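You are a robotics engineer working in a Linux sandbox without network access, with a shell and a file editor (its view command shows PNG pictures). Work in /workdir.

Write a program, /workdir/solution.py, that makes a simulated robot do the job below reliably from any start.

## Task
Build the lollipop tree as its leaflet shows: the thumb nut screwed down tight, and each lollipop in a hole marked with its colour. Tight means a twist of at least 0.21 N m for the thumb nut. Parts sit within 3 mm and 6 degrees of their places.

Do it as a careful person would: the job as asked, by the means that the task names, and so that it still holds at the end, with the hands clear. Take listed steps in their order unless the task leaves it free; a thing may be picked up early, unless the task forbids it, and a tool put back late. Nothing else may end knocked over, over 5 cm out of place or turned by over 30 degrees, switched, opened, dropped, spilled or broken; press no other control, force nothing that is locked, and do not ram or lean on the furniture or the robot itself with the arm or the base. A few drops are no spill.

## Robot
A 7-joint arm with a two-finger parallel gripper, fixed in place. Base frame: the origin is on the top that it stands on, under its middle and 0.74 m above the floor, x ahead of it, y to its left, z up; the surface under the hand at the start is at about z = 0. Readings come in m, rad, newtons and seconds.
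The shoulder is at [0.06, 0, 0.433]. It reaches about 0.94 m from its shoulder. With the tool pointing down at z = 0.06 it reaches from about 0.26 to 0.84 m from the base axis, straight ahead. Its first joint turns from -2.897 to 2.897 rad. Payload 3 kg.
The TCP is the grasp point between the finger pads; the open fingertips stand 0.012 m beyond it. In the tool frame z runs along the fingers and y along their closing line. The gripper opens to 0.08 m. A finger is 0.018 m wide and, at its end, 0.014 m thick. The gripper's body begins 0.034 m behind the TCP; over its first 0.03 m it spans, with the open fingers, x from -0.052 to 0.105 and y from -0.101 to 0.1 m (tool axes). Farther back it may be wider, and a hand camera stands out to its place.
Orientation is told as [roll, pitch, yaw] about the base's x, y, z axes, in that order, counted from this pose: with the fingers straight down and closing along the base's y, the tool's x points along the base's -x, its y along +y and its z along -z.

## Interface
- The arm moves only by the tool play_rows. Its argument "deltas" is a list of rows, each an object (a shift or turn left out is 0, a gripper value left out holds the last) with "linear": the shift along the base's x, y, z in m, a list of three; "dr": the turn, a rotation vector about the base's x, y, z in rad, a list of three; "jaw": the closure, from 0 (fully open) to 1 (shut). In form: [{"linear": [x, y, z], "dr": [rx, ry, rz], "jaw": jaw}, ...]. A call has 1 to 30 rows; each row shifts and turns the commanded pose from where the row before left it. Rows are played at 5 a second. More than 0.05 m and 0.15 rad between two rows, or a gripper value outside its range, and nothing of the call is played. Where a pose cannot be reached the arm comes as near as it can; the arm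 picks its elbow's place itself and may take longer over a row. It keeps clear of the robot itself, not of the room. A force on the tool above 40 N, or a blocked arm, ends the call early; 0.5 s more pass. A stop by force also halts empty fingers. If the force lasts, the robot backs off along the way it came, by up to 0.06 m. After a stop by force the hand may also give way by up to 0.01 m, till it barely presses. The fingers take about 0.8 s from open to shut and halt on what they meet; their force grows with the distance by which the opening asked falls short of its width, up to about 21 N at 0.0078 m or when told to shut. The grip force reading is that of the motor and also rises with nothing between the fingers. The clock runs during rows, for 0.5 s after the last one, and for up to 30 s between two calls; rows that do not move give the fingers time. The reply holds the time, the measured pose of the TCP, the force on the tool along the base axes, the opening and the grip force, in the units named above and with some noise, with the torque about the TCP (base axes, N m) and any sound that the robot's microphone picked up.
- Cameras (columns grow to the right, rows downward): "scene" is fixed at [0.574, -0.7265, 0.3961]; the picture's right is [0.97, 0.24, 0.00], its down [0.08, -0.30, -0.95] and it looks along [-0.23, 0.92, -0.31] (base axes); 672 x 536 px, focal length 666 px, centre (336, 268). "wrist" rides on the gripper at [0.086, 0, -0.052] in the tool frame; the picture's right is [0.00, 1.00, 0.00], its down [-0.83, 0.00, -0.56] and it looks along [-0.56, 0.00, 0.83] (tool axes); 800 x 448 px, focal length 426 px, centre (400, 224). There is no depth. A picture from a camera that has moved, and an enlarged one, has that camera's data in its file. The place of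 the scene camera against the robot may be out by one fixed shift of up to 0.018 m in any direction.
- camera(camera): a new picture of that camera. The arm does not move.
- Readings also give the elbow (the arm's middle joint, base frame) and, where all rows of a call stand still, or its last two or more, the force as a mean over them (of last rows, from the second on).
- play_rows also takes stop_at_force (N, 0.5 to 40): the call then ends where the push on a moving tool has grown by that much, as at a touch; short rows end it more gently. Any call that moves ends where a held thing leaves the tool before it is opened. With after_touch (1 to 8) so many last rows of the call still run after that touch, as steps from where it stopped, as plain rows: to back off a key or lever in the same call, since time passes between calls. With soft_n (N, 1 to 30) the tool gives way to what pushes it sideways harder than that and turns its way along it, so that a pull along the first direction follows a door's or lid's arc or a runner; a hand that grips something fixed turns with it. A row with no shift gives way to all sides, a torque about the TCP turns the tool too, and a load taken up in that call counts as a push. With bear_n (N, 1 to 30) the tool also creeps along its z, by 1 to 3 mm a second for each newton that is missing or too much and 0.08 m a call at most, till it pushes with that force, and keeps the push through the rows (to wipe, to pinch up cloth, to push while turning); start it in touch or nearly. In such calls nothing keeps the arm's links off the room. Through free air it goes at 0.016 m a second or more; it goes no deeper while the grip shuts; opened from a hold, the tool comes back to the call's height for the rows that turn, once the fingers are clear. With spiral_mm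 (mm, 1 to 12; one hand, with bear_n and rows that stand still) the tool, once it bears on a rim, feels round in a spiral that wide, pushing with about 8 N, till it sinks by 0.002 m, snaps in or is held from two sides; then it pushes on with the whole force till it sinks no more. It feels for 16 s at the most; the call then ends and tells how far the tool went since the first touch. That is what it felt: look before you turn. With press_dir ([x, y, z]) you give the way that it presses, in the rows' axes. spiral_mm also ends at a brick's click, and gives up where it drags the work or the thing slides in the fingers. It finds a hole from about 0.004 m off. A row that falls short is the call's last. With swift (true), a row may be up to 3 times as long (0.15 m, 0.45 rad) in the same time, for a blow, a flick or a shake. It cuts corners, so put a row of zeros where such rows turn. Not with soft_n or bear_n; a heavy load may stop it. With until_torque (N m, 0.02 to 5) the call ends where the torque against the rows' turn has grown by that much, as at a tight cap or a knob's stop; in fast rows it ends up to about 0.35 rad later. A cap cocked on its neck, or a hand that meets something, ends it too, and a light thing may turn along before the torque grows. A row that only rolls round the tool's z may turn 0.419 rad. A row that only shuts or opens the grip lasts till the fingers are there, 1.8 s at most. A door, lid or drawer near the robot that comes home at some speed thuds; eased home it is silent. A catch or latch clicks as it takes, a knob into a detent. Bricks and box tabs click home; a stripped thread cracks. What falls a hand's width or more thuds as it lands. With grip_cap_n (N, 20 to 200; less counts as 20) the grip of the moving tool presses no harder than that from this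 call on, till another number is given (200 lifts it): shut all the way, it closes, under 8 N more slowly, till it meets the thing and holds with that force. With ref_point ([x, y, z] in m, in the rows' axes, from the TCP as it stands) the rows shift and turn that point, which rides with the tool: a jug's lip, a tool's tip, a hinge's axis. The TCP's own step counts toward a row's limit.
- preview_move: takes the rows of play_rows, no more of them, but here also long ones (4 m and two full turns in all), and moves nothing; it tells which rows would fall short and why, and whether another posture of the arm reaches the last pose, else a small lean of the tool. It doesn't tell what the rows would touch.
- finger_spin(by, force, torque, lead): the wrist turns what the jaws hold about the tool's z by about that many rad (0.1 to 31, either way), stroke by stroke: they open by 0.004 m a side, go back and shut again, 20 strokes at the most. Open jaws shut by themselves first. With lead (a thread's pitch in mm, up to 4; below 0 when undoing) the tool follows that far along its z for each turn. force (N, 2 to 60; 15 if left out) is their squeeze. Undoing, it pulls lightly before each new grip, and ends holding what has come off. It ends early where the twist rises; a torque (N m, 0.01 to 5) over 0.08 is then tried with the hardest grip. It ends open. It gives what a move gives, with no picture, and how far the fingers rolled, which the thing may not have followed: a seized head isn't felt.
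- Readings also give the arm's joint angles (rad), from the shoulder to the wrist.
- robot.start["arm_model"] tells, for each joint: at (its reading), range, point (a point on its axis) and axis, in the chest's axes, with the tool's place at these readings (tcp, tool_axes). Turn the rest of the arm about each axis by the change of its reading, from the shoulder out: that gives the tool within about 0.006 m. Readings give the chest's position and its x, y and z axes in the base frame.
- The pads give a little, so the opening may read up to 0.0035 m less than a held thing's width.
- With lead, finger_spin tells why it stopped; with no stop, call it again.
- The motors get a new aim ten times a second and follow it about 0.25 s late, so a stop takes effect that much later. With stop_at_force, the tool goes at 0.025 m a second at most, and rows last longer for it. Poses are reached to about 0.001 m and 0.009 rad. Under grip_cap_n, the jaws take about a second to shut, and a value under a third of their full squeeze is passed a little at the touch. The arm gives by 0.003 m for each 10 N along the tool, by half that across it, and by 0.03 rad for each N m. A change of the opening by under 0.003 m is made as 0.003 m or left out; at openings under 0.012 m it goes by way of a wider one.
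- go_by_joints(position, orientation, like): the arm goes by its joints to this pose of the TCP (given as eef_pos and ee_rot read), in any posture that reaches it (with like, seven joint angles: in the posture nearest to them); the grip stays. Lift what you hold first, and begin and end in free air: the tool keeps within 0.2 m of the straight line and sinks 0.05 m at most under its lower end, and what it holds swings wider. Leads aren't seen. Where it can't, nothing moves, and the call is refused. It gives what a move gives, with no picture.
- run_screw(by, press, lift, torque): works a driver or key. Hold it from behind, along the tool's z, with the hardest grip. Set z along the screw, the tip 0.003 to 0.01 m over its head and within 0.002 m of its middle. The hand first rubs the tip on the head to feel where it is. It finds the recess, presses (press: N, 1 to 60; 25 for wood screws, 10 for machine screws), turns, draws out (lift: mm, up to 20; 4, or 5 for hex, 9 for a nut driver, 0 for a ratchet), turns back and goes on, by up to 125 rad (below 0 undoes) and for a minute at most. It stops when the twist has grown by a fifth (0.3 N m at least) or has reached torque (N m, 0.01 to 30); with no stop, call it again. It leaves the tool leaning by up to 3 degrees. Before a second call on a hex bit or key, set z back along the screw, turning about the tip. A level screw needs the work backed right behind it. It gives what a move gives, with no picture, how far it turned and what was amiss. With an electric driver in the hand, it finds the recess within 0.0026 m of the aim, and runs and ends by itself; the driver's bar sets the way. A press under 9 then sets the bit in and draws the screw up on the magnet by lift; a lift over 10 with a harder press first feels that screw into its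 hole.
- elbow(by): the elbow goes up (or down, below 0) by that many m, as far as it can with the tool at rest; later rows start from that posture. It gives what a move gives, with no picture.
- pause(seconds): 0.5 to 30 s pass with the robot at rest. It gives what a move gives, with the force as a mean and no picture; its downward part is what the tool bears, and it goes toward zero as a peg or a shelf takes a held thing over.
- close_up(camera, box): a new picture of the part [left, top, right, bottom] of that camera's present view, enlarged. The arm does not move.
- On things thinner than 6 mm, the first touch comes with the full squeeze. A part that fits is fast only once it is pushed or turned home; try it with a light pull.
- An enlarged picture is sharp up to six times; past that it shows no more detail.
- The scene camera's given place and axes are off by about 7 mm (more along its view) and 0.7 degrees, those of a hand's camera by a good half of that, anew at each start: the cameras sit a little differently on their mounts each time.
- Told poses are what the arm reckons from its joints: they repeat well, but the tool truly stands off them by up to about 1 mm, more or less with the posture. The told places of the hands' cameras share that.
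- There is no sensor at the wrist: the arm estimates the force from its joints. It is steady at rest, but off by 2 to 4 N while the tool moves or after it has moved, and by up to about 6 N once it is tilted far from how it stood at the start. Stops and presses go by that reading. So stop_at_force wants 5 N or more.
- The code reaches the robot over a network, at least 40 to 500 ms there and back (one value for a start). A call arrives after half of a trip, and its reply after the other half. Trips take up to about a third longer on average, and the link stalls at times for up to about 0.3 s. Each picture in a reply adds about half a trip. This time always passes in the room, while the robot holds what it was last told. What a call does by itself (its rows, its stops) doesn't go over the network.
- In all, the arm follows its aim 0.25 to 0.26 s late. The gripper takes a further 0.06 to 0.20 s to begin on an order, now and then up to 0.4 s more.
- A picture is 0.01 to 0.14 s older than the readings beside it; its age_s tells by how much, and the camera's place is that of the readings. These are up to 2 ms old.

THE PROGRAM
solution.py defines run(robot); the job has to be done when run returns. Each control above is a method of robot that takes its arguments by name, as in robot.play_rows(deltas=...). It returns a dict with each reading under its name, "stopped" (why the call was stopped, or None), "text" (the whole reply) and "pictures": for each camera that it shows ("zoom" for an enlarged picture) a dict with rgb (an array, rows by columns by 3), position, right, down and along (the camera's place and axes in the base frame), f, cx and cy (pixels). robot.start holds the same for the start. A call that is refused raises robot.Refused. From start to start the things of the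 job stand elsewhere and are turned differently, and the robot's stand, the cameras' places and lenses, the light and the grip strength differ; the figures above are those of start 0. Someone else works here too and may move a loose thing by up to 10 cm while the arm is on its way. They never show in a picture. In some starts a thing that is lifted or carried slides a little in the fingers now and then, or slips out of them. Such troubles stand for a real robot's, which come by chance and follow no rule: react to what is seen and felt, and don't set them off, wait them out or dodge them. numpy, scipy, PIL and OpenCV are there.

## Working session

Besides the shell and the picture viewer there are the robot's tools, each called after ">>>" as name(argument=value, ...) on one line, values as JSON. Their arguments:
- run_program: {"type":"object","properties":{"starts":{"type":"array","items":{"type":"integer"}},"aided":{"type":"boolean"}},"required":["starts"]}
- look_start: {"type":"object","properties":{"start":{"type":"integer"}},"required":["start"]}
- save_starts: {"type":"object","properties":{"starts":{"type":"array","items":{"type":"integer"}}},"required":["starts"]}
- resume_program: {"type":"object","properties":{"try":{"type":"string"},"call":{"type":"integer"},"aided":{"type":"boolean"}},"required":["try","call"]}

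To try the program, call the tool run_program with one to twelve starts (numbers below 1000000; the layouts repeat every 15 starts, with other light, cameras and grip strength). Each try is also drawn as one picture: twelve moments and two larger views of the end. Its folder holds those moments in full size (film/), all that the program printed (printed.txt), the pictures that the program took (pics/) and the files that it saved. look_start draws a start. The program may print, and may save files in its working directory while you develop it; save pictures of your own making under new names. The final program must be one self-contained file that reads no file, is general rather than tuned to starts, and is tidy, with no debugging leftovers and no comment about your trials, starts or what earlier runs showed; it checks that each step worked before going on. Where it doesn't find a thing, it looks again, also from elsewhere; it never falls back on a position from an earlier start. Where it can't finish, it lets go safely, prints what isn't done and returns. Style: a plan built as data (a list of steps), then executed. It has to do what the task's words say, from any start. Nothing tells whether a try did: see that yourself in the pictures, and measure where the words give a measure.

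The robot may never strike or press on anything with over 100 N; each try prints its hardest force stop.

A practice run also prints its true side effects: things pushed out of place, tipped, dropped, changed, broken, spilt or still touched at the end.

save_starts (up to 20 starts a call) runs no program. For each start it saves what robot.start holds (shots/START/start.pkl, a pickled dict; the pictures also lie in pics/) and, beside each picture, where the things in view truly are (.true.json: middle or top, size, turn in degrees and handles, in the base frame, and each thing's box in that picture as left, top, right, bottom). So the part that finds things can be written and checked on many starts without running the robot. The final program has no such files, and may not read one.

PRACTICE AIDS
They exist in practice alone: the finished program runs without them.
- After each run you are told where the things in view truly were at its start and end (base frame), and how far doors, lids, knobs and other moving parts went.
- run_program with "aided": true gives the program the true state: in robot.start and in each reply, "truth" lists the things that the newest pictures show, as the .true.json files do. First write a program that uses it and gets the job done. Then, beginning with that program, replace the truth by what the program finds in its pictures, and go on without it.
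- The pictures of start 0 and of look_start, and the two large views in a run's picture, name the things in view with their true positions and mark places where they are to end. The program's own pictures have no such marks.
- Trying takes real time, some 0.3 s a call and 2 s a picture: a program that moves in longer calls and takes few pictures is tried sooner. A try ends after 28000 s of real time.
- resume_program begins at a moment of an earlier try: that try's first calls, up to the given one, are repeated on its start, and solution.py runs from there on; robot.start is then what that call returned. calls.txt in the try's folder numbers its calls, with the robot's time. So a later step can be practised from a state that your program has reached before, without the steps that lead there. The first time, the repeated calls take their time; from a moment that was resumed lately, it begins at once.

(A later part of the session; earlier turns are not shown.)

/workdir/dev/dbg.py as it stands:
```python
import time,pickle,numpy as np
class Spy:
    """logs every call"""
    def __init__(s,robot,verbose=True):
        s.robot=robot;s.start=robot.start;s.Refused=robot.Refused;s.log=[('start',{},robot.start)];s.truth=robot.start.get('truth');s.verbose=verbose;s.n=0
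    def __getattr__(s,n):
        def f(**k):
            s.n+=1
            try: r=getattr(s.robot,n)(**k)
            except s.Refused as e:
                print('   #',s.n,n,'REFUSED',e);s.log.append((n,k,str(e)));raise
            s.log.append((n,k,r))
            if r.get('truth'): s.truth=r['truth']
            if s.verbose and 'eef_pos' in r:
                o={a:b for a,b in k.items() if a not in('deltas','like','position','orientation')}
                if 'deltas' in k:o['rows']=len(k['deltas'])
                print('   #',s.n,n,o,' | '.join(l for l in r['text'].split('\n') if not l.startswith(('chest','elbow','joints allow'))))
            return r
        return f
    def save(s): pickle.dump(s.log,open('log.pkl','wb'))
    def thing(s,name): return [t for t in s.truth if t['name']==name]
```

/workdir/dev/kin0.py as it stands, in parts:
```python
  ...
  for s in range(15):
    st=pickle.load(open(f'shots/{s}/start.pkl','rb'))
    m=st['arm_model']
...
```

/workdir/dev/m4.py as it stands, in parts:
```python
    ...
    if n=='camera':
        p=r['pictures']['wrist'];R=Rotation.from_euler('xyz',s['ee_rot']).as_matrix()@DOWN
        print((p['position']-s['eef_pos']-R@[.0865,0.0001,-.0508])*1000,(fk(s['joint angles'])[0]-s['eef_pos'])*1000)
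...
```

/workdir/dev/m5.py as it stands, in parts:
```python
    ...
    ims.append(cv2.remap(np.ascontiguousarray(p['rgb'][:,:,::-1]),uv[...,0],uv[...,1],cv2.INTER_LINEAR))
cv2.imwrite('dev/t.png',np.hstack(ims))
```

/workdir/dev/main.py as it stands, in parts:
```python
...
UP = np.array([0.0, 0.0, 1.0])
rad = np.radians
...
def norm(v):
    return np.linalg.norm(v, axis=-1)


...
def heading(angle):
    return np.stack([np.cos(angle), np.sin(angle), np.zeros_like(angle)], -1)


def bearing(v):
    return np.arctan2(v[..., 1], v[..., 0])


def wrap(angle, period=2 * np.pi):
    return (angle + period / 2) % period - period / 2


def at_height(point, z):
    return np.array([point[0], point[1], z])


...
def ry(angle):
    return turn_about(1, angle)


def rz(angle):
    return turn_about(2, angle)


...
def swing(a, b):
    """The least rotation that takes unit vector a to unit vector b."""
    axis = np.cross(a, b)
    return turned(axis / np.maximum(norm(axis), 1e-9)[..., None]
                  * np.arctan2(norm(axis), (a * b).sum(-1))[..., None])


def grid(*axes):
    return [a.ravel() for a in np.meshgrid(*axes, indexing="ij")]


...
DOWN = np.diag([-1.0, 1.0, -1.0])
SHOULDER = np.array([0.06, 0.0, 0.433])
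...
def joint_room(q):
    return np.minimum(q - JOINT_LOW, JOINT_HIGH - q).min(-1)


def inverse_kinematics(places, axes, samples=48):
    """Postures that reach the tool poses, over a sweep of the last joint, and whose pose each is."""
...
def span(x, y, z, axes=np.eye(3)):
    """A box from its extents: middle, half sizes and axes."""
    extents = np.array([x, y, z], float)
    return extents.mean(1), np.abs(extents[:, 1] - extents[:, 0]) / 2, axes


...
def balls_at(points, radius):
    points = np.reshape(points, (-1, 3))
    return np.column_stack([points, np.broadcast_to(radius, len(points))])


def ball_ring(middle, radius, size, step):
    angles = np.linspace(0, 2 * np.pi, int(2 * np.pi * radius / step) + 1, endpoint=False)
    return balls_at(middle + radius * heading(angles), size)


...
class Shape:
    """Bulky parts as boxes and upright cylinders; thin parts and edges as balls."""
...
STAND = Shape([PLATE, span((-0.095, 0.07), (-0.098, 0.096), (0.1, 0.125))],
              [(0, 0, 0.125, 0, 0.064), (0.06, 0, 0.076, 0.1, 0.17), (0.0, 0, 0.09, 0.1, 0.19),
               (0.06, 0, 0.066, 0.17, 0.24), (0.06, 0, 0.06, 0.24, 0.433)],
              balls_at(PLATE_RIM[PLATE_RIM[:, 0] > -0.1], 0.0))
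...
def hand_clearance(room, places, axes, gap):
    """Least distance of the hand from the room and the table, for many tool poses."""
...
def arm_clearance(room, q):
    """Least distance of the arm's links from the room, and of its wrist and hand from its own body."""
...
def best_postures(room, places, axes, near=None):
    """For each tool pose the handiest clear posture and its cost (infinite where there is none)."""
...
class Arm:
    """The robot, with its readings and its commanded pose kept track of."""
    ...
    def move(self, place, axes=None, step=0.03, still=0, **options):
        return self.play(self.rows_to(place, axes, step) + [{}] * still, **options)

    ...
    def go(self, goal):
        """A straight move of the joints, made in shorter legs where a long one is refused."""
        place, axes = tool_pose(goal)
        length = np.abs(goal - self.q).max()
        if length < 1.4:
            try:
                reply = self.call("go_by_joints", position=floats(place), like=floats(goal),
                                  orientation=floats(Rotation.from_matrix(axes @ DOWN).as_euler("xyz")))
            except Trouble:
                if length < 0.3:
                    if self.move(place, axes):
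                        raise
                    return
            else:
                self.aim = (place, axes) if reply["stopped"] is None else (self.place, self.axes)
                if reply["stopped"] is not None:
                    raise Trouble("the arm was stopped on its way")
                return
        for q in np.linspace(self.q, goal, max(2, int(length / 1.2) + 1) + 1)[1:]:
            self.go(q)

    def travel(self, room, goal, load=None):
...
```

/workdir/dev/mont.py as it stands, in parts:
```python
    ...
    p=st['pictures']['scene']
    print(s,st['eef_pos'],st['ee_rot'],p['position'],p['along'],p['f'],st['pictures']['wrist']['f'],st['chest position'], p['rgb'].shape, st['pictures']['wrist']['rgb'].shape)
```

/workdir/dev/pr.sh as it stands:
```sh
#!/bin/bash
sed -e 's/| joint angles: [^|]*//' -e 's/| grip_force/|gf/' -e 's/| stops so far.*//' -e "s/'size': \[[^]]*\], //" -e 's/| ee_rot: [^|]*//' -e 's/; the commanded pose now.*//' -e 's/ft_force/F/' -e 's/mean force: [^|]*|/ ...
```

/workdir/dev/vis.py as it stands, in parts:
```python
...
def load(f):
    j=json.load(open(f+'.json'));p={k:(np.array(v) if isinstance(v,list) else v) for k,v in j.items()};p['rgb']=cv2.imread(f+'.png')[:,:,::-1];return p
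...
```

```bash
cd /workdir; dev/pr.sh 009 230 | grep -v "go_by_joints {}" | grep -v "play_rows {'rows': [2-4]}" | sed -e 's/moment: [^|]*|//' -e 's/clock: [^|]*|//';  ls runs/009_start8/pics | grep png | tr '\n' ' '
```

```text
JOB green clear 0.0015000000000000013 0.7993354647547143 [20. 10.]
   # 1 play_rows {'rows': 1}  eef_pos: [0.4073, -0.0309, 0.2427] | F: [-0.3, 0.7, -0.5] |   finger_gap: 0.0403 |gf: 0.1 
   # 7 play_rows {'rows': 1}  eef_pos: [0.7831, -0.2173, 0.0156] | F: [-0.4, 1.6, 0.4] |   finger_gap: 0.026 |gf: 24.0 
{'name': 'green lollipop', 'centre': [0.763, -0.244, 0.009], 'yaw': -121.0, 'tilt': 82, 'foot_top_z': [-0.011, 0.029]}
{'name': 'green lollipop', 'centre': [0.763, -0.244, 0.09], 'yaw': -121.0, 'tilt': 82, 'foot_top_z': [0.069, 0.11]}
insert 2.8000000000000003 0.01549412403255701 0.24841009520429416
{'name': 'green lollipop', 'centre': [0.444, -0.033, 0.166], 'yaw': -4.0, 'tilt': 1, 'foot_top_z': [0.119, 0.213]} expected [ 0.4436 -0.0332  0.1661]
tip-hole [-0.0003 -0.0002  0.0061]
   # 17 play_rows {'stop_at_force': 6, 'rows': 14}  eef_pos: [0.4471, -0.0337, 0.1794] | F: [-1.3, 2.2, 0.8] |  finger_gap: 0.026 |gf: 23.6 | stopped in row 13: the force on the tool cha
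cut True tip-hole [ 0.0008 -0.0004 -0.0144]
{'name': 'green lollipop', 'centre': [0.445, -0.033, 0.145], 'yaw': -4.0, 'tilt': 0, 'foot_top_z': [0.098, 0.192]}
   # 19 play_rows {'rows': 1}  eef_pos: [0.4471, -0.0337, 0.1793] | F: [-1.4, 2.2, 0.4] |   finger_gap: 0.04 |gf: 0.1 
{'name': 'green lollipop', 'centre': [0.447, -0.035, 0.145], 'yaw': -4.0, 'tilt': 4, 'foot_top_z': [0.097, 0.193]} [ 0.4439 -0.033   0.113 ]
JOB green clear -0.013880589045584202 inf [20.  0.]
JOB red clear -0.014378379702568054 0.6220833498491029 [20. 25.]
JOB yellow clear 0.0015000000000000013 inf [20.  0.]
JOB red clear -0.05576027524471283 inf [20.  0.]
JOB yellow clear 0.0015000000000000013 1.9471953499006591 [22.5 10. ]
   # 23 play_rows {'rows': 1}  eef_pos: [0.4807, -0.0378, 0.2676] | F: [-1.1, 0.0, -0.8] |   finger_gap: 0.04 |gf: 0.1 
   # 30 play_rows {'rows': 1}  eef_pos: [0.1245, 0.3402, 0.0155] | F: [-1.1, -1.3, 0.8] |   finger_gap: 0.0258 |gf: 23.8 
{'name': 'yellow lollipop', 'centre': [0.152, 0.36, 0.009], 'yaw': 96.0, 'tilt': 82, 'foot_top_z': [-0.014, 0.031]}
{'name': 'yellow lollipop', 'centre': [0.151, 0.36, 0.088], 'yaw': 96.0, 'tilt': 82, 'foot_top_z': [0.066, 0.111]}
insert 1.3 0.018403448164463043 0.3647389199543704
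   # 36 go_by_joints REFUSED it found no way there; nothing moved
{'name': 'yellow lollipop', 'centre': [0.402, -0.107, 0.105], 'yaw': -76.0, 'tilt': 0, 'foot_top_z': [0.058, 0.153]} expected [ 0.4022 -0.1073  0.1058]
tip-hole [-0.0003 -0.      0.0058]
   # 43 play_rows {'stop_at_force': 6, 'rows': 14}  eef_pos: [0.4026, -0.1092, 0.1189] | F: [-1.2, -0.4, 2.4] |  finger_gap: 0.0255 |gf: 24.1 | stopped in row 13: the force on the tool 
cut True tip-hole [ 0.0002  0.0003 -0.0148]
{'name': 'yellow lollipop', 'centre': [0.403, -0.107, 0.085], 'yaw': -76.0, 'tilt': 0, 'foot_top_z': [0.038, 0.132]}
   # 45 play_rows {'rows': 1}  eef_pos: [0.4025, -0.1092, 0.1189] | F: [-1.4, -0.7, 1.5] |   finger_gap: 0.0396 |gf: 0.0 
{'name': 'yellow lollipop', 'centre': [0.4, -0.108, 0.085], 'yaw': -76.0, 'tilt': 3, 'foot_top_z': [0.037, 0.133]} [ 0.4026 -0.1073  0.053 ]
JOB red clear 0.0015000000000000013 1.3805135727867464 [35.  0.]
   # 49 play_rows {'rows': 1}  eef_pos: [0.399, -0.1443, 0.2087] | F: [-0.6, -0.7, -0.4] |   finger_gap: 0.0396 |gf: 0.0 
   # 57 play_rows {'rows': 1}  eef_pos: [0.2315, 0.2836, 0.0162] | F: [-0.3, 2.0, 1.5] |   finger_gap: 0.0251 |gf: 23.2 
{'name': 'red lollipop', 'centre': [0.207, 0.307, 0.009], 'yaw': 70.0, 'tilt': 83, 'foot_top_z': [-0.013, 0.031]}
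{'name': 'red lollipop', 'centre': [0.207, 0.307, 0.09], 'yaw': 70.0, 'tilt': 83, 'foot_top_z': [0.067, 0.112]}
insert 5.4 0.017894025892019272 0.36449922571145277
{'name': 'red lollipop', 'centre': [0.357, 0.028, 0.106], 'yaw': 114.0, 'tilt': 1, 'foot_top_z': [0.059, 0.153]} expected [0.3577 0.0275 0.1062]
tip-hole [0.0002 0.     0.0062]
   # 67 play_rows {'stop_at_force': 6, 'rows': 14}  eef_pos: [0.3557, 0.0296, 0.1191] | F: [-0.6, -0.9, 0.2] |  finger_gap: 0.0251 |gf: 24.4 | stopped in row 13: the force on the tool ch
cut True tip-hole [-0.     -0.0001 -0.0149]
{'name': 'red lollipop', 'centre': [0.358, 0.028, 0.085], 'yaw': 114.0, 'tilt': 1, 'foot_top_z': [0.038, 0.132]}
   # 69 play_rows {'rows': 1}  eef_pos: [0.3557, 0.0296, 0.1191] | F: [-0.8, -1.1, -0.6] |   finger_gap: 0.04 |gf: 0.1 
{'name': 'red lollipop', 'centre': [0.36, 0.027, 0.085], 'yaw': 114.0, 'tilt': 4, 'foot_top_z': [0.037, 0.133]} [0.3575 0.0276 0.053 ]
080_scene.png 084_wrist.png 086_wrist.png 088_wrist.png 090_wrist.png 091_zoom.png 096_wrist.png 097_zoom.png 099_wrist.png 102_wrist.png 109_wrist.png 111_wrist.png 113_wrist.png 115_wrist.png 116_zoom.png 124_wrist.png 125_zoom.png 127_wrist.png 130_wrist.png 138_wrist.png 140_wrist.png 142_wrist.png 144_wrist.png 145_zoom.png 150_wrist.png 151_zoom.png 153_wrist.png 156_wrist.png 158_scene.png 
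```

```bash
cd /workdir; cat > dev/feas2.py <<'E'
import sys; sys.path.insert(0,'/workdir/dev')
from main import *
import json,time
np.set_printoptions(precision=3,suppress=True,linewidth=200)
def tree(foot):
    return Shape([],[(*foot[:2],.017,0,.171),(*foot[:2],.09,0,.053),(*foot[:2],.05,.095,.113)],np.vstack([ball_ring(foot+z*UP,r,0,.012) for r,z in ((.09,.053),(.05,.113),(.05,.095),(.016,.171))]))
def pop(hp): return Shape(balls=np.vstack([balls_at(hp+.0655*UP,.0134+.005),balls_at([hp+z*UP for z in(.02,.03,.04)],.006)]))
for s in map(int,sys.argv[1:]):
    T={t['name']:t for t in json.load(open(f'shots/{s}/pics/000_scene.true.json'))['things']}
    t=T['lollipop tree foot'];foot=np.array(t['centre'])*[1,1,0];fy=rad(t['yaw'])
    print('start',s,foot,'rho %.3f'%norm(foot[:2]-SHOULDER[:2]))
    room=tree(foot);back=bearing(SHOULDER-foot)
    for col,r,z,angs in (('green',.037,.113,(45,135,225,315)),('red',.077,.053,(0,90,180,270)),('yellow',.077,.053,(45,135,225,315))):
        angs=sorted(angs,key=lambda a:abs(wrap(fy+rad(a)-back)))
        for n,a in enumerate(angs):
            hp=foot+r*heading(fy+rad(a))+z*UP
            if n<2:
                out=[]
                for al in (10,20,30,37,45,55,65,80):
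                    phi,az,deep=grid(rad(np.array([-30,-15,0,15,30])),np.arange(0,6.28,.06),[0,.005])
                    sl=np.stack([np.sin(rad(al))*np.cos(phi),np.sin(rad(al))*np.sin(phi),np.full(len(phi),np.cos(rad(al)))],-1)
                    R=rz(az)@swing(sl,-UP);P=hp+.0655*UP-deep[:,None]*R[:,:,2]
                    cl=hand_clearance(room+STAND,P,R,.034);k=cl>.001
                    if not k.any(): out.append('   --    ');continue
                    P,R,cl=P[k],R[k],cl[k]
                    q,o=inverse_kinematics(P,R,64)
                    if not len(q): out.append('   ik    ');continue
                    g,own=arm_clearance(room,q)
                    m=np.minimum(np.minimum(own,cl[o]*3),np.minimum(g+.01,joint_room(q)*.3));i=m.argmax()
                    out.append('%3d(%2d,%2d)'%(m[i]*1000,cl[o[i]]*1000,own[i]*1000))
                print('  ',col.ljust(6),'%4d'%np.degrees(wrap(fy+rad(a)-back)),' '.join(out))
            room=room+pop(hp)
E
time python3 dev/feas2.py 0 12 2 3 8
```

```text
start 0 [0.272 0.173 0.   ] rho 0.274
   green   -39  49(16,91)  43(14,85)  51(17,95)  49(16,95)  47(15,88)  39(13,110)  32(10,61)  26( 8,29)
   green    50  41(14,81)  35(11,49)  37(12,45)  40(13,48)  43(15,43)  46(15,46)  45(15,62)  47(15,48)
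   red       5    --      14( 4,20)  13( 4,17)  12( 4,15)   4( 2, 4)   4( 1, 4)    --        --    
   red     -84    --      14( 4,47)  42(14,45)  50(17,53)  51(19,51)  48(16,48)  45(15,45)  40(14,40)
   yellow  -39    --        --      19( 7,19)  11( 5,11)   9( 3,11)    --        --        --    
   yellow   50    --       3( 1,55)  25( 8,46)  28( 9,56)  31(10,47)  32(10,43)  31(10,42)  30(10,35)
start 12 [ 0.292 -0.161  0.   ] rho 0.282
   green   -15  44(14,45)  46(16,76)  51(17,84)  50(16,114)  48(16,127)  39(13,100)  32(10,145)  26( 8,26)
   green    74  42(14,44)  40(13,85)  41(13,81)  44(14,76)  45(15,79)  50(16,61)  52(17,59)  49(16,54)
   red      29    --      14( 4,21)  25( 9,25)  28(11,28)  33(11,33)  30(10,30)  26(10,26)  22( 7,22)
   red     -60    --      14( 4,37)  43(14,45)  55(18,60)  58(19,70)  62(20,66)  63(21,64)  64(21,64)
   yellow  -15    --       2( 1, 2)   8( 2,10)  15( 5,15)   6( 2, 9)   7( 4, 7)   4( 1, 7)    --    
   yellow   74    --        --      24( 8,82)  28( 9,70)  31(10,82)  32(10,80)  32(10,76)  30(10,64)
start 2 [ 0.282 -0.205  0.   ] rho 0.302
   green    -4  45(15,91)  49(16,50)  51(17,94)  49(16,115)  47(15,128)  39(13,130)  32(10,141)  25( 8,27)
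   green    85  41(13,55)  41(13,96)  41(13,72)  45(15,82)  48(16,102)  50(16,99)  52(17,100)  52(17,93)
   red      40    --      14( 4,39)  42(14,47)  52(17,56)  54(18,55)  49(17,49)  47(15,52)  41(14,41)
   red     -49    --      14( 4,24)  43(14,47)  55(18,62)  56(18,59)  57(19,57)  55(18,59)  54(18,67)
   yellow   -4    --        --      10( 3,16)  11( 3,12)   7( 3, 7)  -8( 1,-8)    --        --    
   yellow   85    --        --      24( 8,86)  28( 9,85)  31(10,62)  32(10,63)  31(10,114)  30(10,105)
start 3 [ 0.317 -0.159  0.   ] rho 0.302
   green    21  45(16,75)  51(17,51)  51(17,103)  49(16,115)  47(15,129)  42(14,44)  44(14,44)  34(11,34)
   green   -68  42(14,111)  41(13,102)  41(13,44)  44(14,49)  48(16,96)  49(16,57)  52(17,91)  51(17,105)
   red     -23    --      14( 4,35)  36(12,36)  39(14,39)  40(13,40)  36(12,36)  29( 9,33)  29( 9,29)
   red      66    --      14( 4,76)  43(14,65)  54(18,59)  57(19,75)  62(20,70)  64(22,64)  58(19,60)
   yellow   21    --       3( 1,27)  20( 8,20)  19( 6,20)  13( 4,14)  10( 3,10)   9( 3, 9)   4( 2, 4)
   yellow  -68    --        --      24( 8,82)  28( 9,94)  31(10,62)  32(10,34)  32(10,52)  30(10,40)
start 8 [ 0.408 -0.03   0.   ] rho 0.349
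   green     0  50(16,61)  52(17,105)  51(17,118)  50(16,129)  48(16,142)  39(13,151)  35(11,37)  33(11,34)
   green   -89  42(14,99)  40(13,118)  42(14,61)  45(15,83)  48(16,107)  50(16,119)  52(17,137)  52(17,157)
   red     -44    --      14( 4,97)  42(14,69)  55(18,96)  58(19,107)  61(20,75)  63(21,68)  56(18,58)
   red      45    --      14( 4,101)  43(14,87)  55(18,98)  58(19,93)  62(20,81)  65(21,80)  64(21,68)
   yellow    0    --        --      25( 8,29)  28( 9,30)  25( 8,33)  23( 7,27)  19( 6,21)   7( 2, 7)
   yellow  -89    --        --      24( 8,123)  29( 9,119)  31(10,154)  32(10,166)  32(10,177)  30(10,175)
real	2m33.155s
user	3m9.233s
sys	0m36.692s
```

```bash
cd /workdir; python3 - <<'E'
import cv2,numpy as np,pickle
ims=[]
for s in range(15):
    st=pickle.load(open(f'shots/{s}/start.pkl','rb'))
    a=cv2.resize(st['pictures']['scene']['rgb'][:,:,::-1],(281,224),interpolation=cv2.INTER_AREA);b=cv2.resize(st['pictures']['wrist']['rgb'][:,:,::-1],(400,224),interpolation=cv2.INTER_AREA)
    im=np.hstack([a,b]);cv2.putText(im,str(s),(4,20),0,.7,(255,0,255),2);ims.append(im)
    print(s,st['eef_pos'],st['ee_rot'],np.round(st['pictures']['scene']['position'],2),np.round(st['pictures']['scene']['along'],2),round(st['pictures']['wrist']['f']),st['pictures']['wrist']['rgb'].shape,st['chest position'])
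cv2.imwrite('dev/t.png',np.vstack([np.hstack(ims[i:i+3]) for i in range(0,15,3)]))
E
```

```text
0 [0.331, 0.3046, 0.2883] [0.0, 0.0, 0.0] [ 0.57 -0.73  0.4 ] [-0.23  0.92 -0.31] 426 (448, 800, 3) [0.0, -0.0001, 0.4331]
1 [0.4794, -0.0737, 0.3522] [0.0, 0.0, 0.0] [-0.18 -1.1   0.42] [ 0.49  0.8  -0.36] 426 (448, 800, 3) [0.0, -0.0, 0.4329]
2 [0.3941, -0.2829, 0.2803] [0.002, 0.0, -0.002] [-0.17 -1.03  0.44] [ 0.53  0.76 -0.37] 426 (448, 800, 3) [0.0, -0.0002, 0.4331]
3 [0.4308, -0.2232, 0.3426] [0.0, 0.0, 0.0] [ 0.68 -0.91  0.52] [-0.27  0.86 -0.43] 426 (448, 800, 3) [-0.0001, 0.0001, 0.433]
4 [0.5003, -0.1637, 0.2956] [0.0, 0.0, -0.002] [-0.9  -0.35  0.5 ] [ 0.93  0.19 -0.31] 426 (448, 800, 3) [0.0001, -0.0, 0.4329]
5 [0.4784, -0.0796, 0.3014] [0.0, 0.0, 0.0] [ 0.64 -0.94  0.54] [-0.09  0.88 -0.46] 426 (448, 800, 3) [0.0001, 0.0001, 0.4331]
6 [0.1177, -0.4386, 0.3188] [0.0, 0.0, 0.002] [ 0.12 -1.1   0.41] [ 0.29  0.89 -0.36] 426 (448, 800, 3) [-0.0002, 0.0001, 0.4332]
7 [0.485, -0.0028, 0.2612] [0.0, 0.0, 0.0] [-0.35 -0.46  0.49] [ 0.81  0.32 -0.49] 426 (448, 800, 3) [0.0001, -0.0001, 0.433]
8 [0.5065, 0.2382, 0.3014] [0.0, 0.0, 0.0] [ 0.81 -0.77  0.47] [-0.34  0.84 -0.43] 426 (448, 800, 3) [0.0, -0.0, 0.4328]
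9 [0.007, -0.4516, 0.3326] [0.002, 0.0, 0.002] [-0.45 -1.27  0.47] [ 0.62  0.73 -0.27] 426 (448, 800, 3) [0.0, 0.0, 0.433]
10 [0.4892, 0.1798, 0.2614] [0.0, 0.0, 0.0] [ 0.44 -0.9   0.44] [ 0.09  0.93 -0.37] 426 (448, 800, 3) [-0.0001, -0.0, 0.433]
11 [0.2456, -0.36, 0.3402] [0.0, 0.0, 0.002] [-0.36 -1.42  0.42] [ 0.53  0.82 -0.22] 426 (448, 800, 3) [0.0001, 0.0001, 0.4329]
12 [0.3062, -0.2929, 0.2539] [0.0, 0.0, 0.002] [ 0.01 -0.95  0.52] [ 0.3   0.81 -0.51] 426 (448, 800, 3) [0.0001, -0.0, 0.433]
13 [0.4657, -0.0763, 0.3509] [0.0, 0.0, 0.0] [ 0.88 -0.79  0.33] [-0.53  0.82 -0.23] 426 (448, 800, 3) [-0.0, 0.0, 0.4333]
14 [0.2378, -0.4925, 0.3498] [0.0, 0.0, -0.003] [-1.17 -0.5   0.77] [ 0.9   0.24 -0.37] 426 (448, 800, 3) [-0.0, -0.0002, 0.4331]
```

View /workdir/dev/t.png

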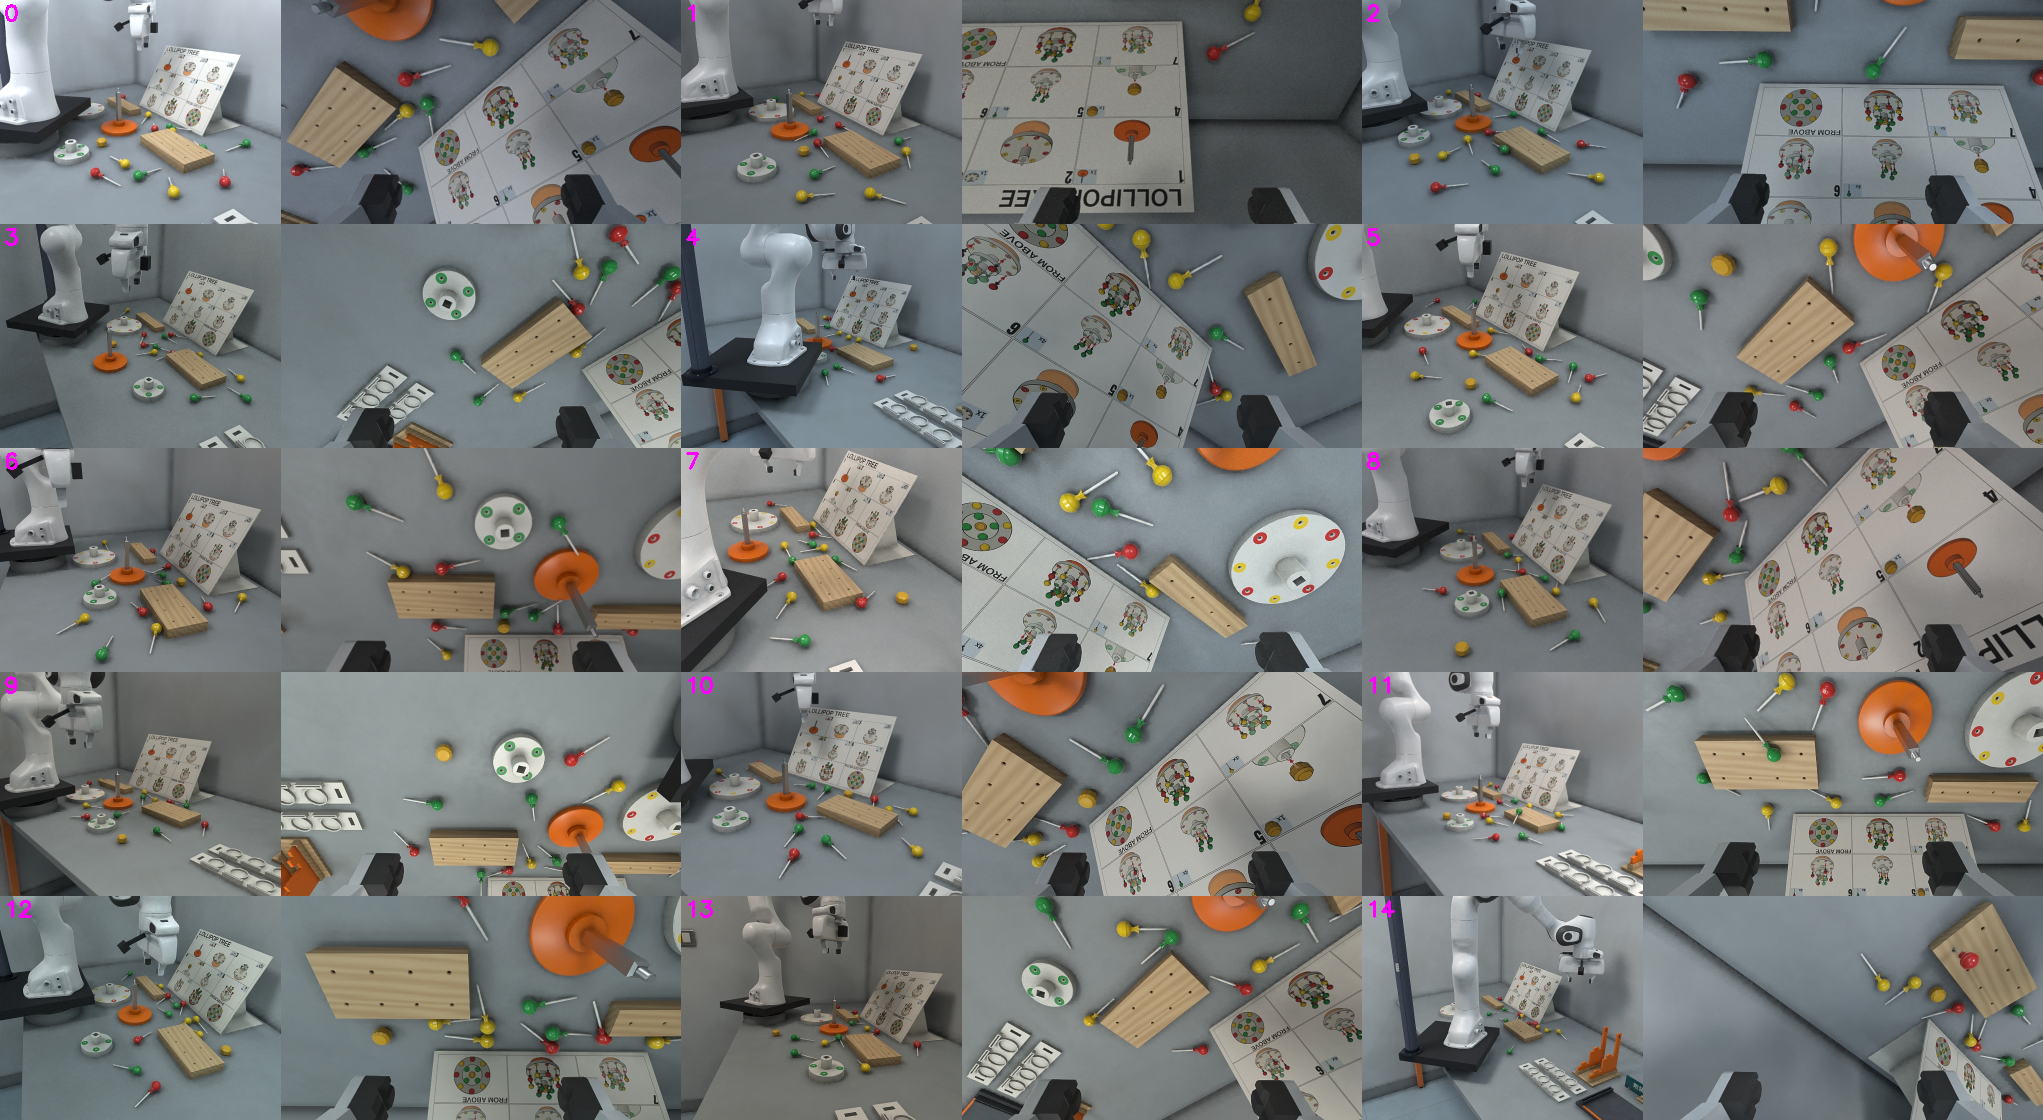

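```bash
cd /workdir; cat > solution.py <<'E'
import sys; sys.path.insert(0,'/workdir/dev')
from main import *
from dbg import Spy
import traceback
def run(robot):
    spy=Spy(robot,False)
    try: test(spy)
    except Exception: traceback.print_exc(file=sys.stdout)
    spy.save()
def test(spy):
    arm=Arm(spy)
    out=bearing(arm.place-SHOULDER)
    place=at_height(SHOULDER+.33*heading(out),.52)
    arm.move(place,step=.045)
    room=Shape([span((-2,2),(-2,2),(0,.0))])
    for turn in (-135,-45,45,135):
        R=rz(out+rad(turn))@ry(rad(8))@DOWN
        q,c=best_postures(room,place[None],R[None],arm.q)
        arm.travel(room,q[0]);spy.camera(camera='wrist')
E
```

```text
(no output)
```

>>> run_program(starts=[0,1,2,3,4,5,6,7], aided=true)

```text
start 0: the program ran to its end; ended at 24 s after 16 calls; force stops 0; side effects: none; picture: runs/010_start0/film.png
truly, at the start (base frame, m): lollipop tree foot middle [0.272, 0.173, 0.079], turned -45.0 degrees; large tier middle [0.064, 0.315, 0.03], turned -45.0 degrees; small tier middle [0.203, -0.059, 0.025], turned -157.0 degrees; red lollipop middle [0.632, -0.08, 0.008], turned 28.0 degrees; yellow lollipop middle [0.344, 0.286, 0.008], turned -159.0 degrees; red lollipop middle [0.345, -0.156, 0.008], turned -81.0 degrees; yellow lollipop middle [0.51, -0.15, 0.008], turned 44.0 degrees; red lollipop middle [0.394, 0.211, 0.008], turned 43.0 degrees; yellow lollipop middle [0.489, 0.144, 0.008], turned 15.0 degrees; red lollipop middle [0.177, 0.521, 0.008], turned -8.0 degrees; yellow lollipop middle [0.349, -0.064, 0.008], turned 78.0 degrees; green lollipop middle [0.677, 0.106, 0.008], turned -80.0 degrees; green lollipop middle [0.442, -0.105, 0.008], turned -7.0 degrees; green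 lollipop middle [0.56, 0.087, 0.008], turned 175.0 degrees; green lollipop middle [0.484, 0.208, 0.011], turned -75.0 degrees; thumb nut middle [0.262, 0.029, 0.013], turned 29.0 degrees
truly, at the end (base frame, m): lollipop tree foot middle [0.272, 0.173, 0.079], turned -45.0 degrees; large tier middle [0.064, 0.315, 0.03], turned -45.0 degrees; small tier middle [0.203, -0.059, 0.025], turned -157.0 degrees; red lollipop middle [0.632, -0.08, 0.008], turned 28.0 degrees; yellow lollipop middle [0.344, 0.286, 0.008], turned -159.0 degrees; red lollipop middle [0.345, -0.156, 0.008], turned -81.0 degrees; yellow lollipop middle [0.51, -0.15, 0.008], turned 44.0 degrees; red lollipop middle [0.394, 0.211, 0.008], turned 43.0 degrees; yellow lollipop middle [0.489, 0.144, 0.008], turned 15.0 degrees; red lollipop middle [0.177, 0.521, 0.008], turned -8.0 degrees; yellow lollipop middle [0.349, -0.064, 0.008], turned 78.0 degrees; green lollipop middle [0.677, 0.106, 0.008], turned -80.0 degrees; green lollipop middle [0.442, -0.105, 0.008], turned -7.0 degrees; green lollipop middle [0.56, 0.087, 0.008], turned 175.0 degrees; green lollipop middle [0.484, 0.208, 0.011], turned -75.0 degrees; thumb nut middle [0.262, 0.029, 0.013], turned 29.0 degrees

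start 1: the program ran to its end; ended at 8 s after 3 calls; force stops 0; side effects: none; picture: runs/010_start1/film.png
truly, at the start (base frame, m): lollipop tree foot middle [0.224, -0.268, 0.079], turned -80.0 degrees; large tier middle [0.24, -0.068, 0.03], turned -96.0 degrees; small tier middle [0.037, -0.453, 0.025], turned -178.0 degrees; red lollipop middle [0.245, -0.441, 0.008], turned -35.0 degrees; yellow lollipop middle [0.422, 0.085, 0.008], turned 103.0 degrees; red lollipop middle [0.399, -0.356, 0.008], turned -11.0 degrees; yellow lollipop middle [0.112, -0.628, 0.009], turned -14.0 degrees; red lollipop middle [0.391, -0.222, 0.008], turned 94.0 degrees; yellow lollipop middle [0.424, -0.617, 0.008], turned -67.0 degrees; red lollipop middle [0.509, 0.051, 0.008], turned 54.0 degrees; yellow lollipop middle [0.241, -0.716, 0.008], turned -111.0 degrees; green lollipop middle [0.182, -0.548, 0.008], turned -48.0 degrees; green lollipop middle [0.507, -0.523, 0.009], turned 12.0 degrees; green lollipop middle [0.248, -0.336, 0.008], turned 87.0 degrees; green lollipop middle [0.287, 0.086, 0.009], turned 158.0 degrees; thumb nut middle [0.187, -0.433, 0.013], turned 22.0 degrees
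truly, at the end (base frame, m): lollipop tree foot middle [0.224, -0.268, 0.079], turned -80.0 degrees; large tier middle [0.24, -0.068, 0.03], turned -96.0 degrees; small tier middle [0.037, -0.453, 0.025], turned -178.0 degrees; red lollipop middle [0.245, -0.441, 0.008], turned -35.0 degrees; yellow lollipop middle [0.422, 0.085, 0.008], turned 103.0 degrees; red lollipop middle [0.399, -0.356, 0.008], turned -11.0 degrees; yellow lollipop middle [0.112, -0.628, 0.009], turned -14.0 degrees; red lollipop middle [0.391, -0.222, 0.008], turned 94.0 degrees; yellow lollipop middle [0.424, -0.617, 0.008], turned -67.0 degrees; red lollipop middle [0.509, 0.051, 0.008], turned 54.0 degrees; yellow lollipop middle [0.241, -0.716, 0.008], turned -111.0 degrees; green lollipop middle [0.182, -0.548, 0.008], turned -48.0 degrees; green lollipop middle [0.507, -0.523, 0.009], turned 12.0 degrees; green lollipop middle [0.248, -0.336, 0.008], turned 87.0 degrees; green lollipop middle [0.287, 0.086, 0.009], turned 158.0 degrees; thumb nut middle [0.187, -0.433, 0.013], turned 22.0 degrees
Traceback (most recent call last):
  File "solution.py", line 7, in run
    try: test(spy)
         ~~~~^^^^^
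  File "solution.py", line 19, in test
    arm.travel(room,q[0]);spy.camera(camera='wrist')
    ~~~~~~~~~~^^^^^^^^^^^
  File "/workdir/dev/main.py", line 555, in travel
    self.go(q)
    ~~~~~~~^^^
  File "/workdir/dev/main.py", line 545, in go
    raise Trouble("the arm was stopped on its way")
main.Trouble: the arm was stopped on its way

start 2: the program ran to its end; ended at 22 s after 13 calls; force stops 0; side effects: none; picture: runs/010_start2/film.png
truly, at the start (base frame, m): lollipop tree foot middle [0.282, -0.205, 0.079], turned -92.0 degrees; large tier middle [0.243, 0.0, 0.03], turned -86.0 degrees; small tier middle [0.068, -0.19, 0.025], turned 150.0 degrees; red lollipop middle [0.491, -0.568, 0.008], turned -101.0 degrees; yellow lollipop middle [0.376, 0.188, 0.009], turned 62.0 degrees; red lollipop middle [0.05, -0.489, 0.008], turned -78.0 degrees; yellow lollipop middle [0.124, -0.342, 0.008], turned -39.0 degrees; red lollipop middle [0.313, -0.316, 0.008], turned 49.0 degrees; yellow lollipop middle [0.19, -0.341, 0.008], turned -47.0 degrees; red lollipop middle [0.447, 0.074, 0.008], turned 36.0 degrees; yellow lollipop middle [0.35, -0.66, 0.008], turned 179.0 degrees; green lollipop middle [0.177, -0.473, 0.008], turned 24.0 degrees; green lollipop middle [0.259, -0.402, 0.009], turned 52.0 degrees; green lollipop middle [0.431, -0.444, 0.009], turned -83.0 degrees; green lollipop middle [0.417, -0.219, 0.009], turned 146.0 degrees; thumb nut middle [0.022, -0.323, 0.013], turned 121.0 degrees
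truly, at the end (base frame, m): lollipop tree foot middle [0.282, -0.205, 0.079], turned -92.0 degrees; large tier middle [0.243, 0.0, 0.03], turned -86.0 degrees; small tier middle [0.068, -0.19, 0.025], turned 150.0 degrees; red lollipop middle [0.491, -0.568, 0.008], turned -101.0 degrees; yellow lollipop middle [0.376, 0.188, 0.009], turned 62.0 degrees; red lollipop middle [0.05, -0.489, 0.008], turned -78.0 degrees; yellow lollipop middle [0.124, -0.342, 0.008], turned -39.0 degrees; red lollipop middle [0.313, -0.316, 0.008], turned 49.0 degrees; yellow lollipop middle [0.19, -0.341, 0.008], turned -47.0 degrees; red lollipop middle [0.447, 0.074, 0.008], turned 36.0 degrees; yellow lollipop middle [0.35, -0.66, 0.008], turned 179.0 degrees; green lollipop middle [0.177, -0.473, 0.008], turned 24.0 degrees; green lollipop middle [0.259, -0.402, 0.009], turned 52.0 degrees; green lollipop middle [0.431, -0.444, 0.009], turned -83.0 degrees; green lollipop middle [0.417, -0.219, 0.009], turned 146.0 degrees; thumb nut middle [0.022, -0.323, 0.013], turned 121.0 degrees

start 3: the program ran to its end; ended at 19 s after 14 calls; force stops 0; side effects: none; picture: runs/010_start3/film.png
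truly, at the start (base frame, m): lollipop tree foot middle [0.317, -0.159, 0.079], turned 35.0 degrees; large tier middle [0.244, 0.176, 0.03], turned -45.0 degrees; small tier middle [0.506, -0.278, 0.025], turned -118.0 degrees; red lollipop middle [0.513, -0.049, 0.009], turned -94.0 degrees; yellow lollipop middle [0.17, 0.371, 0.009], turned -104.0 degrees; red lollipop middle [0.526, 0.156, 0.008], turned 68.0 degrees; yellow lollipop middle [0.622, 0.021, 0.008], turned 74.0 degrees; red lollipop middle [0.374, 0.079, 0.008], turned -24.0 degrees; yellow lollipop middle [0.781, -0.092, 0.008], turned -177.0 degrees; red lollipop middle [0.422, 0.032, 0.008], turned 112.0 degrees; yellow lollipop middle [0.432, -0.051, 0.008], turned -95.0 degrees; green lollipop middle [0.79, -0.205, 0.008], turned -163.0 degrees; green lollipop middle [0.495, 0.111, 0.008], turned 34.0 degrees; green lollipop middle [0.681, -0.259, 0.008], turned -28.0 degrees; green lollipop middle [0.487, 0.007, 0.008], turned 57.0 degrees; thumb nut middle [0.271, -0.028, 0.013], turned 75.0 degrees
truly, at the end (base frame, m): lollipop tree foot middle [0.317, -0.159, 0.079], turned 35.0 degrees; large tier middle [0.244, 0.176, 0.03], turned -45.0 degrees; small tier middle [0.506, -0.278, 0.025], turned -118.0 degrees; red lollipop middle [0.513, -0.049, 0.009], turned -94.0 degrees; yellow lollipop middle [0.17, 0.371, 0.009], turned -104.0 degrees; red lollipop middle [0.526, 0.156, 0.008], turned 68.0 degrees; yellow lollipop middle [0.622, 0.021, 0.008], turned 74.0 degrees; red lollipop middle [0.374, 0.079, 0.008], turned -24.0 degrees; yellow lollipop middle [0.781, -0.092, 0.008], turned -177.0 degrees; red lollipop middle [0.422, 0.032, 0.008], turned 112.0 degrees; yellow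 lollipop middle [0.432, -0.051, 0.008], turned -95.0 degrees; green lollipop middle [0.79, -0.205, 0.008], turned -163.0 degrees; green lollipop middle [0.495, 0.111, 0.008], turned 34.0 degrees; green lollipop middle [0.681, -0.259, 0.008], turned -28.0 degrees; green lollipop middle [0.487, 0.007, 0.008], turned 57.0 degrees; thumb nut middle [0.271, -0.028, 0.013], turned 75.0 degrees

start 4: the program ran to its end; ended at 21 s after 12 calls; force stops 0; side effects: none; picture: runs/010_start4/film.png
truly, at the start (base frame, m): lollipop tree foot middle [0.385, -0.06, 0.079], turned -135.0 degrees; large tier middle [0.476, 0.154, 0.03], turned -144.0 degrees; small tier middle [0.217, -0.083, 0.025], turned -134.0 degrees; red lollipop middle [0.339, -0.16, 0.008], turned -109.0 degrees; yellow lollipop middle [0.834, -0.035, 0.008], turned -150.0 degrees; red lollipop middle [0.089, -0.371, 0.009], turned -42.0 degrees; yellow lollipop middle [0.51, -0.188, 0.008], turned 69.0 degrees; yellow lollipop middle [0.523, -0.109, 0.008], turned 56.0 degrees; red lollipop middle [0.762, -0.048, 0.008], turned 137.0 degrees; yellow lollipop middle [0.422, -0.224, 0.008], turned -148.0 degrees; green lollipop middle [0.045, -0.165, 0.009], turned -161.0 degrees; green lollipop middle [0.126, -0.217, 0.008], turned -48.0 degrees; green lollipop middle [0.658, -0.032, 0.008], turned -7.0 degrees; thumb nut middle [0.391, -0.482, 0.013], turned -132.0 degrees; lollipop tree leaflet middle [0.6, -0.275, 0.133], turned -135.0 degrees; long lollipop block middle [0.63, 0.063, 0.014], turned -144.0 degrees
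truly, at the end (base frame, m): lollipop tree foot middle [0.385, -0.06, 0.079], turned -135.0 degrees; large tier middle [0.476, 0.154, 0.03], turned -144.0 degrees; small tier middle [0.217, -0.083, 0.025], turned -134.0 degrees; red lollipop middle [0.339, -0.16, 0.008], turned -109.0 degrees; yellow lollipop middle [0.834, -0.035, 0.008], turned -150.0 degrees; red lollipop middle [0.089, -0.371, 0.009], turned -42.0 degrees; yellow lollipop middle [0.51, -0.188, 0.008], turned 69.0 degrees; red lollipop middle [0.312, 0.071, 0.008], turned -175.0 degrees; yellow lollipop middle [0.523, -0.109, 0.008], turned 56.0 degrees; red lollipop middle [0.762, -0.048, 0.008], turned 137.0 degrees; yellow lollipop middle [0.422, -0.224, 0.008], turned -148.0 degrees; green lollipop middle [0.045, -0.165, 0.009], turned -161.0 degrees; green lollipop middle [0.277, 0.006, 0.008], turned -142.0 degrees; green lollipop middle [0.126, -0.217, 0.008], turned -48.0 degrees; green lollipop middle [0.658, -0.032, 0.008], turned -7.0 degrees; thumb nut middle [0.391, -0.482, 0.013], turned -132.0 degrees

start 5: the program ran to its end; ended at 22 s after 13 calls; force stops 0; side effects: none; picture: runs/010_start5/film.png
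truly, at the start (base frame, m): lollipop tree foot middle [0.455, 0.004, 0.079], turned 127.0 degrees; large tier middle [0.246, 0.094, 0.03], turned -33.0 degrees; small tier middle [0.468, -0.397, 0.025], turned -68.0 degrees; red lollipop middle [0.869, -0.178, 0.008], turned -26.0 degrees; yellow lollipop middle [0.539, 0.083, 0.008], turned -64.0 degrees; red lollipop middle [0.649, -0.034, 0.008], turned 47.0 degrees; yellow lollipop middle [0.354, -0.241, 0.008], turned -53.0 degrees; red lollipop middle [0.311, -0.127, 0.008], turned -120.0 degrees; yellow lollipop middle [0.802, -0.264, 0.008], turned 10.0 degrees; red lollipop middle [0.183, 0.355, 0.008], turned 176.0 degrees; yellow lollipop middle [0.503, -0.098, 0.008], turned 65.0 degrees; green lollipop middle [0.794, -0.168, 0.008], turned -44.0 degrees; green lollipop middle [0.581, -0.337, 0.008], turned -84.0 degrees; green lollipop middle [0.726, -0.098, 0.009], turned 12.0 degrees; green lollipop middle [0.377, 0.358, 0.009], turned -106.0 degrees; thumb nut middle [0.495, -0.265, 0.013], turned 17.0 degrees
truly, at the end (base frame, m): lollipop tree foot middle [0.455, 0.004, 0.079], turned 127.0 degrees; large tier middle [0.246, 0.094, 0.03], turned -33.0 degrees; small tier middle [0.468, -0.397, 0.025], turned -68.0 degrees; red lollipop middle [0.869, -0.178, 0.008], turned -26.0 degrees; yellow lollipop middle [0.539, 0.083, 0.008], turned -64.0 degrees; red lollipop middle [0.649, -0.034, 0.008], turned 47.0 degrees; yellow lollipop middle [0.354, -0.241, 0.008], turned -53.0 degrees; red lollipop middle [0.311, -0.127, 0.008], turned -120.0 degrees; yellow lollipop middle [0.802, -0.264, 0.008], turned 10.0 degrees; red lollipop middle [0.183, 0.355, 0.008], turned 176.0 degrees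; yellow lollipop middle [0.503, -0.098, 0.008], turned 65.0 degrees; green lollipop middle [0.794, -0.168, 0.008], turned -44.0 degrees; green lollipop middle [0.581, -0.337, 0.008], turned -84.0 degrees; green lollipop middle [0.726, -0.098, 0.009], turned 12.0 degrees; green lollipop middle [0.377, 0.358, 0.009], turned -106.0 degrees; thumb nut middle [0.495, -0.265, 0.013], turned 17.0 degrees

start 6: the program ran to its end; ended at 30 s after 19 calls; force stops 0; side effects: none; picture: runs/010_start6/film.png
truly, at the start (base frame, m): lollipop tree foot middle [0.318, -0.26, 0.079], turned -92.0 degrees; large tier middle [0.227, -0.049, 0.03], turned -95.0 degrees; small tier middle [0.196, -0.4, 0.025], turned 96.0 degrees; red lollipop middle [0.29, -0.485, 0.008], turned 38.0 degrees; yellow lollipop middle [0.308, 0.116, 0.008], turned -26.0 degrees; red lollipop middle [0.488, -0.519, 0.009], turned 72.0 degrees; yellow lollipop middle [0.108, -0.51, 0.008], turned -95.0 degrees; red lollipop middle [0.485, -0.083, 0.008], turned -42.0 degrees; yellow lollipop middle [0.287, -0.627, 0.008], turned -59.0 degrees; red lollipop middle [0.456, -0.247, 0.008], turned 128.0 degrees; yellow lollipop middle [0.58, -0.555, 0.008], turned -79.0 degrees; green lollipop middle [0.175, -0.62, 0.008], turned -1.0 degrees; green lollipop middle [0.414, -0.288, 0.016], turned -40.0 degrees; green lollipop middle [0.221, -0.281, 0.016], turned -148.0 degrees; green lollipop middle [0.418, -0.348, 0.008], turned 43.0 degrees; thumb nut middle [0.477, -0.38, 0.013], turned 53.0 degrees
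truly, at the end (base frame, m): lollipop tree foot middle [0.318, -0.26, 0.079], turned -92.0 degrees; large tier middle [0.227, -0.049, 0.03], turned -95.0 degrees; small tier middle [0.196, -0.4, 0.025], turned 96.0 degrees; red lollipop middle [0.29, -0.485, 0.008], turned 38.0 degrees; yellow lollipop middle [0.308, 0.116, 0.008], turned -26.0 degrees; red lollipop middle [0.488, -0.519, 0.009], turned 72.0 degrees; yellow lollipop middle [0.108, -0.51, 0.008], turned -95.0 degrees; red lollipop middle [0.485, -0.083, 0.008], turned -42.0 degrees; yellow lollipop middle [0.287, -0.627, 0.008], turned -59.0 degrees; red lollipop middle [0.456, -0.247, 0.008], turned 128.0 degrees; yellow lollipop middle [0.58, -0.555, 0.008], turned -79.0 degrees; green lollipop middle [0.175, -0.62, 0.008], turned -1.0 degrees; green lollipop middle [0.414, -0.288, 0.016], turned -40.0 degrees; green lollipop middle [0.221, -0.281, 0.016], turned -148.0 degrees; green lollipop middle [0.418, -0.348, 0.008], turned 43.0 degrees; thumb nut middle [0.477, -0.38, 0.013], turned 53.0 degrees
   # 7 go_by_joints REFUSED it found no way there; nothing moved
   # 9 go_by_joints REFUSED it found no way there; nothing moved

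start 7: the program ran to its end; ended at 21 s after 14 calls; force stops 0; side effects: none; picture: runs/010_start7/film.png
truly, at the start (base frame, m): lollipop tree foot middle [0.395, 0.091, 0.079], turned 52.0 degrees; large tier middle [0.609, 0.202, 0.03], turned -132.0 degrees; red lollipop middle [0.289, -0.335, 0.008], turned -74.0 degrees; yellow lollipop middle [0.647, -0.047, 0.008], turned -68.0 degrees; red lollipop middle [0.259, -0.075, 0.008], turned -143.0 degrees; yellow lollipop middle [0.181, -0.155, 0.008], turned -119.0 degrees; red lollipop middle [0.593, -0.088, 0.008], turned -162.0 degrees; yellow lollipop middle [0.487, -0.105, 0.008], turned 57.0 degrees; red lollipop middle [0.833, 0.225, 0.008], turned -7.0 degrees; yellow lollipop middle [0.442, -0.027, 0.008], turned -75.0 degrees; green lollipop middle [0.08, -0.218, 0.008], turned 36.0 degrees; green lollipop middle [0.432, -0.227, 0.009], turned -105.0 degrees; green lollipop middle [0.402, -0.104, 0.008], turned 3.0 degrees; green lollipop middle [0.524, -0.061, 0.008], turned 4.0 degrees; thumb nut middle [0.317, -0.42, 0.013], turned 65.0 degrees; lollipop tree leaflet middle [0.671, -0.204, 0.133], turned -135.0 degrees
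truly, at the end (base frame, m): lollipop tree foot middle [0.395, 0.091, 0.079], turned 52.0 degrees; large tier middle [0.609, 0.202, 0.03], turned -132.0 degrees; small tier middle [0.245, 0.156, 0.025], turned -58.0 degrees; red lollipop middle [0.289, -0.335, 0.008], turned -74.0 degrees; yellow lollipop middle [0.647, -0.047, 0.008], turned -68.0 degrees; red lollipop middle [0.259, -0.075, 0.008], turned -143.0 degrees; yellow lollipop middle [0.181, -0.155, 0.008], turned -119.0 degrees; red lollipop middle [0.593, -0.088, 0.008], turned -162.0 degrees; yellow lollipop middle [0.487, -0.105, 0.008], turned 57.0 degrees; red lollipop middle [0.833, 0.225, 0.008], turned -7.0 degrees; yellow lollipop middle [0.442, -0.027, 0.008], turned -75.0 degrees; green lollipop middle [0.08, -0.218, 0.008], turned 36.0 degrees; green lollipop middle [0.432, -0.227, 0.009], turned -105.0 degrees; green lollipop middle [0.402, -0.104, 0.008], turned 3.0 degrees; green lollipop middle [0.524, -0.061, 0.008], turned 4.0 degrees; thumb nut middle [0.317, -0.42, 0.013], turned 65.0 degrees
```

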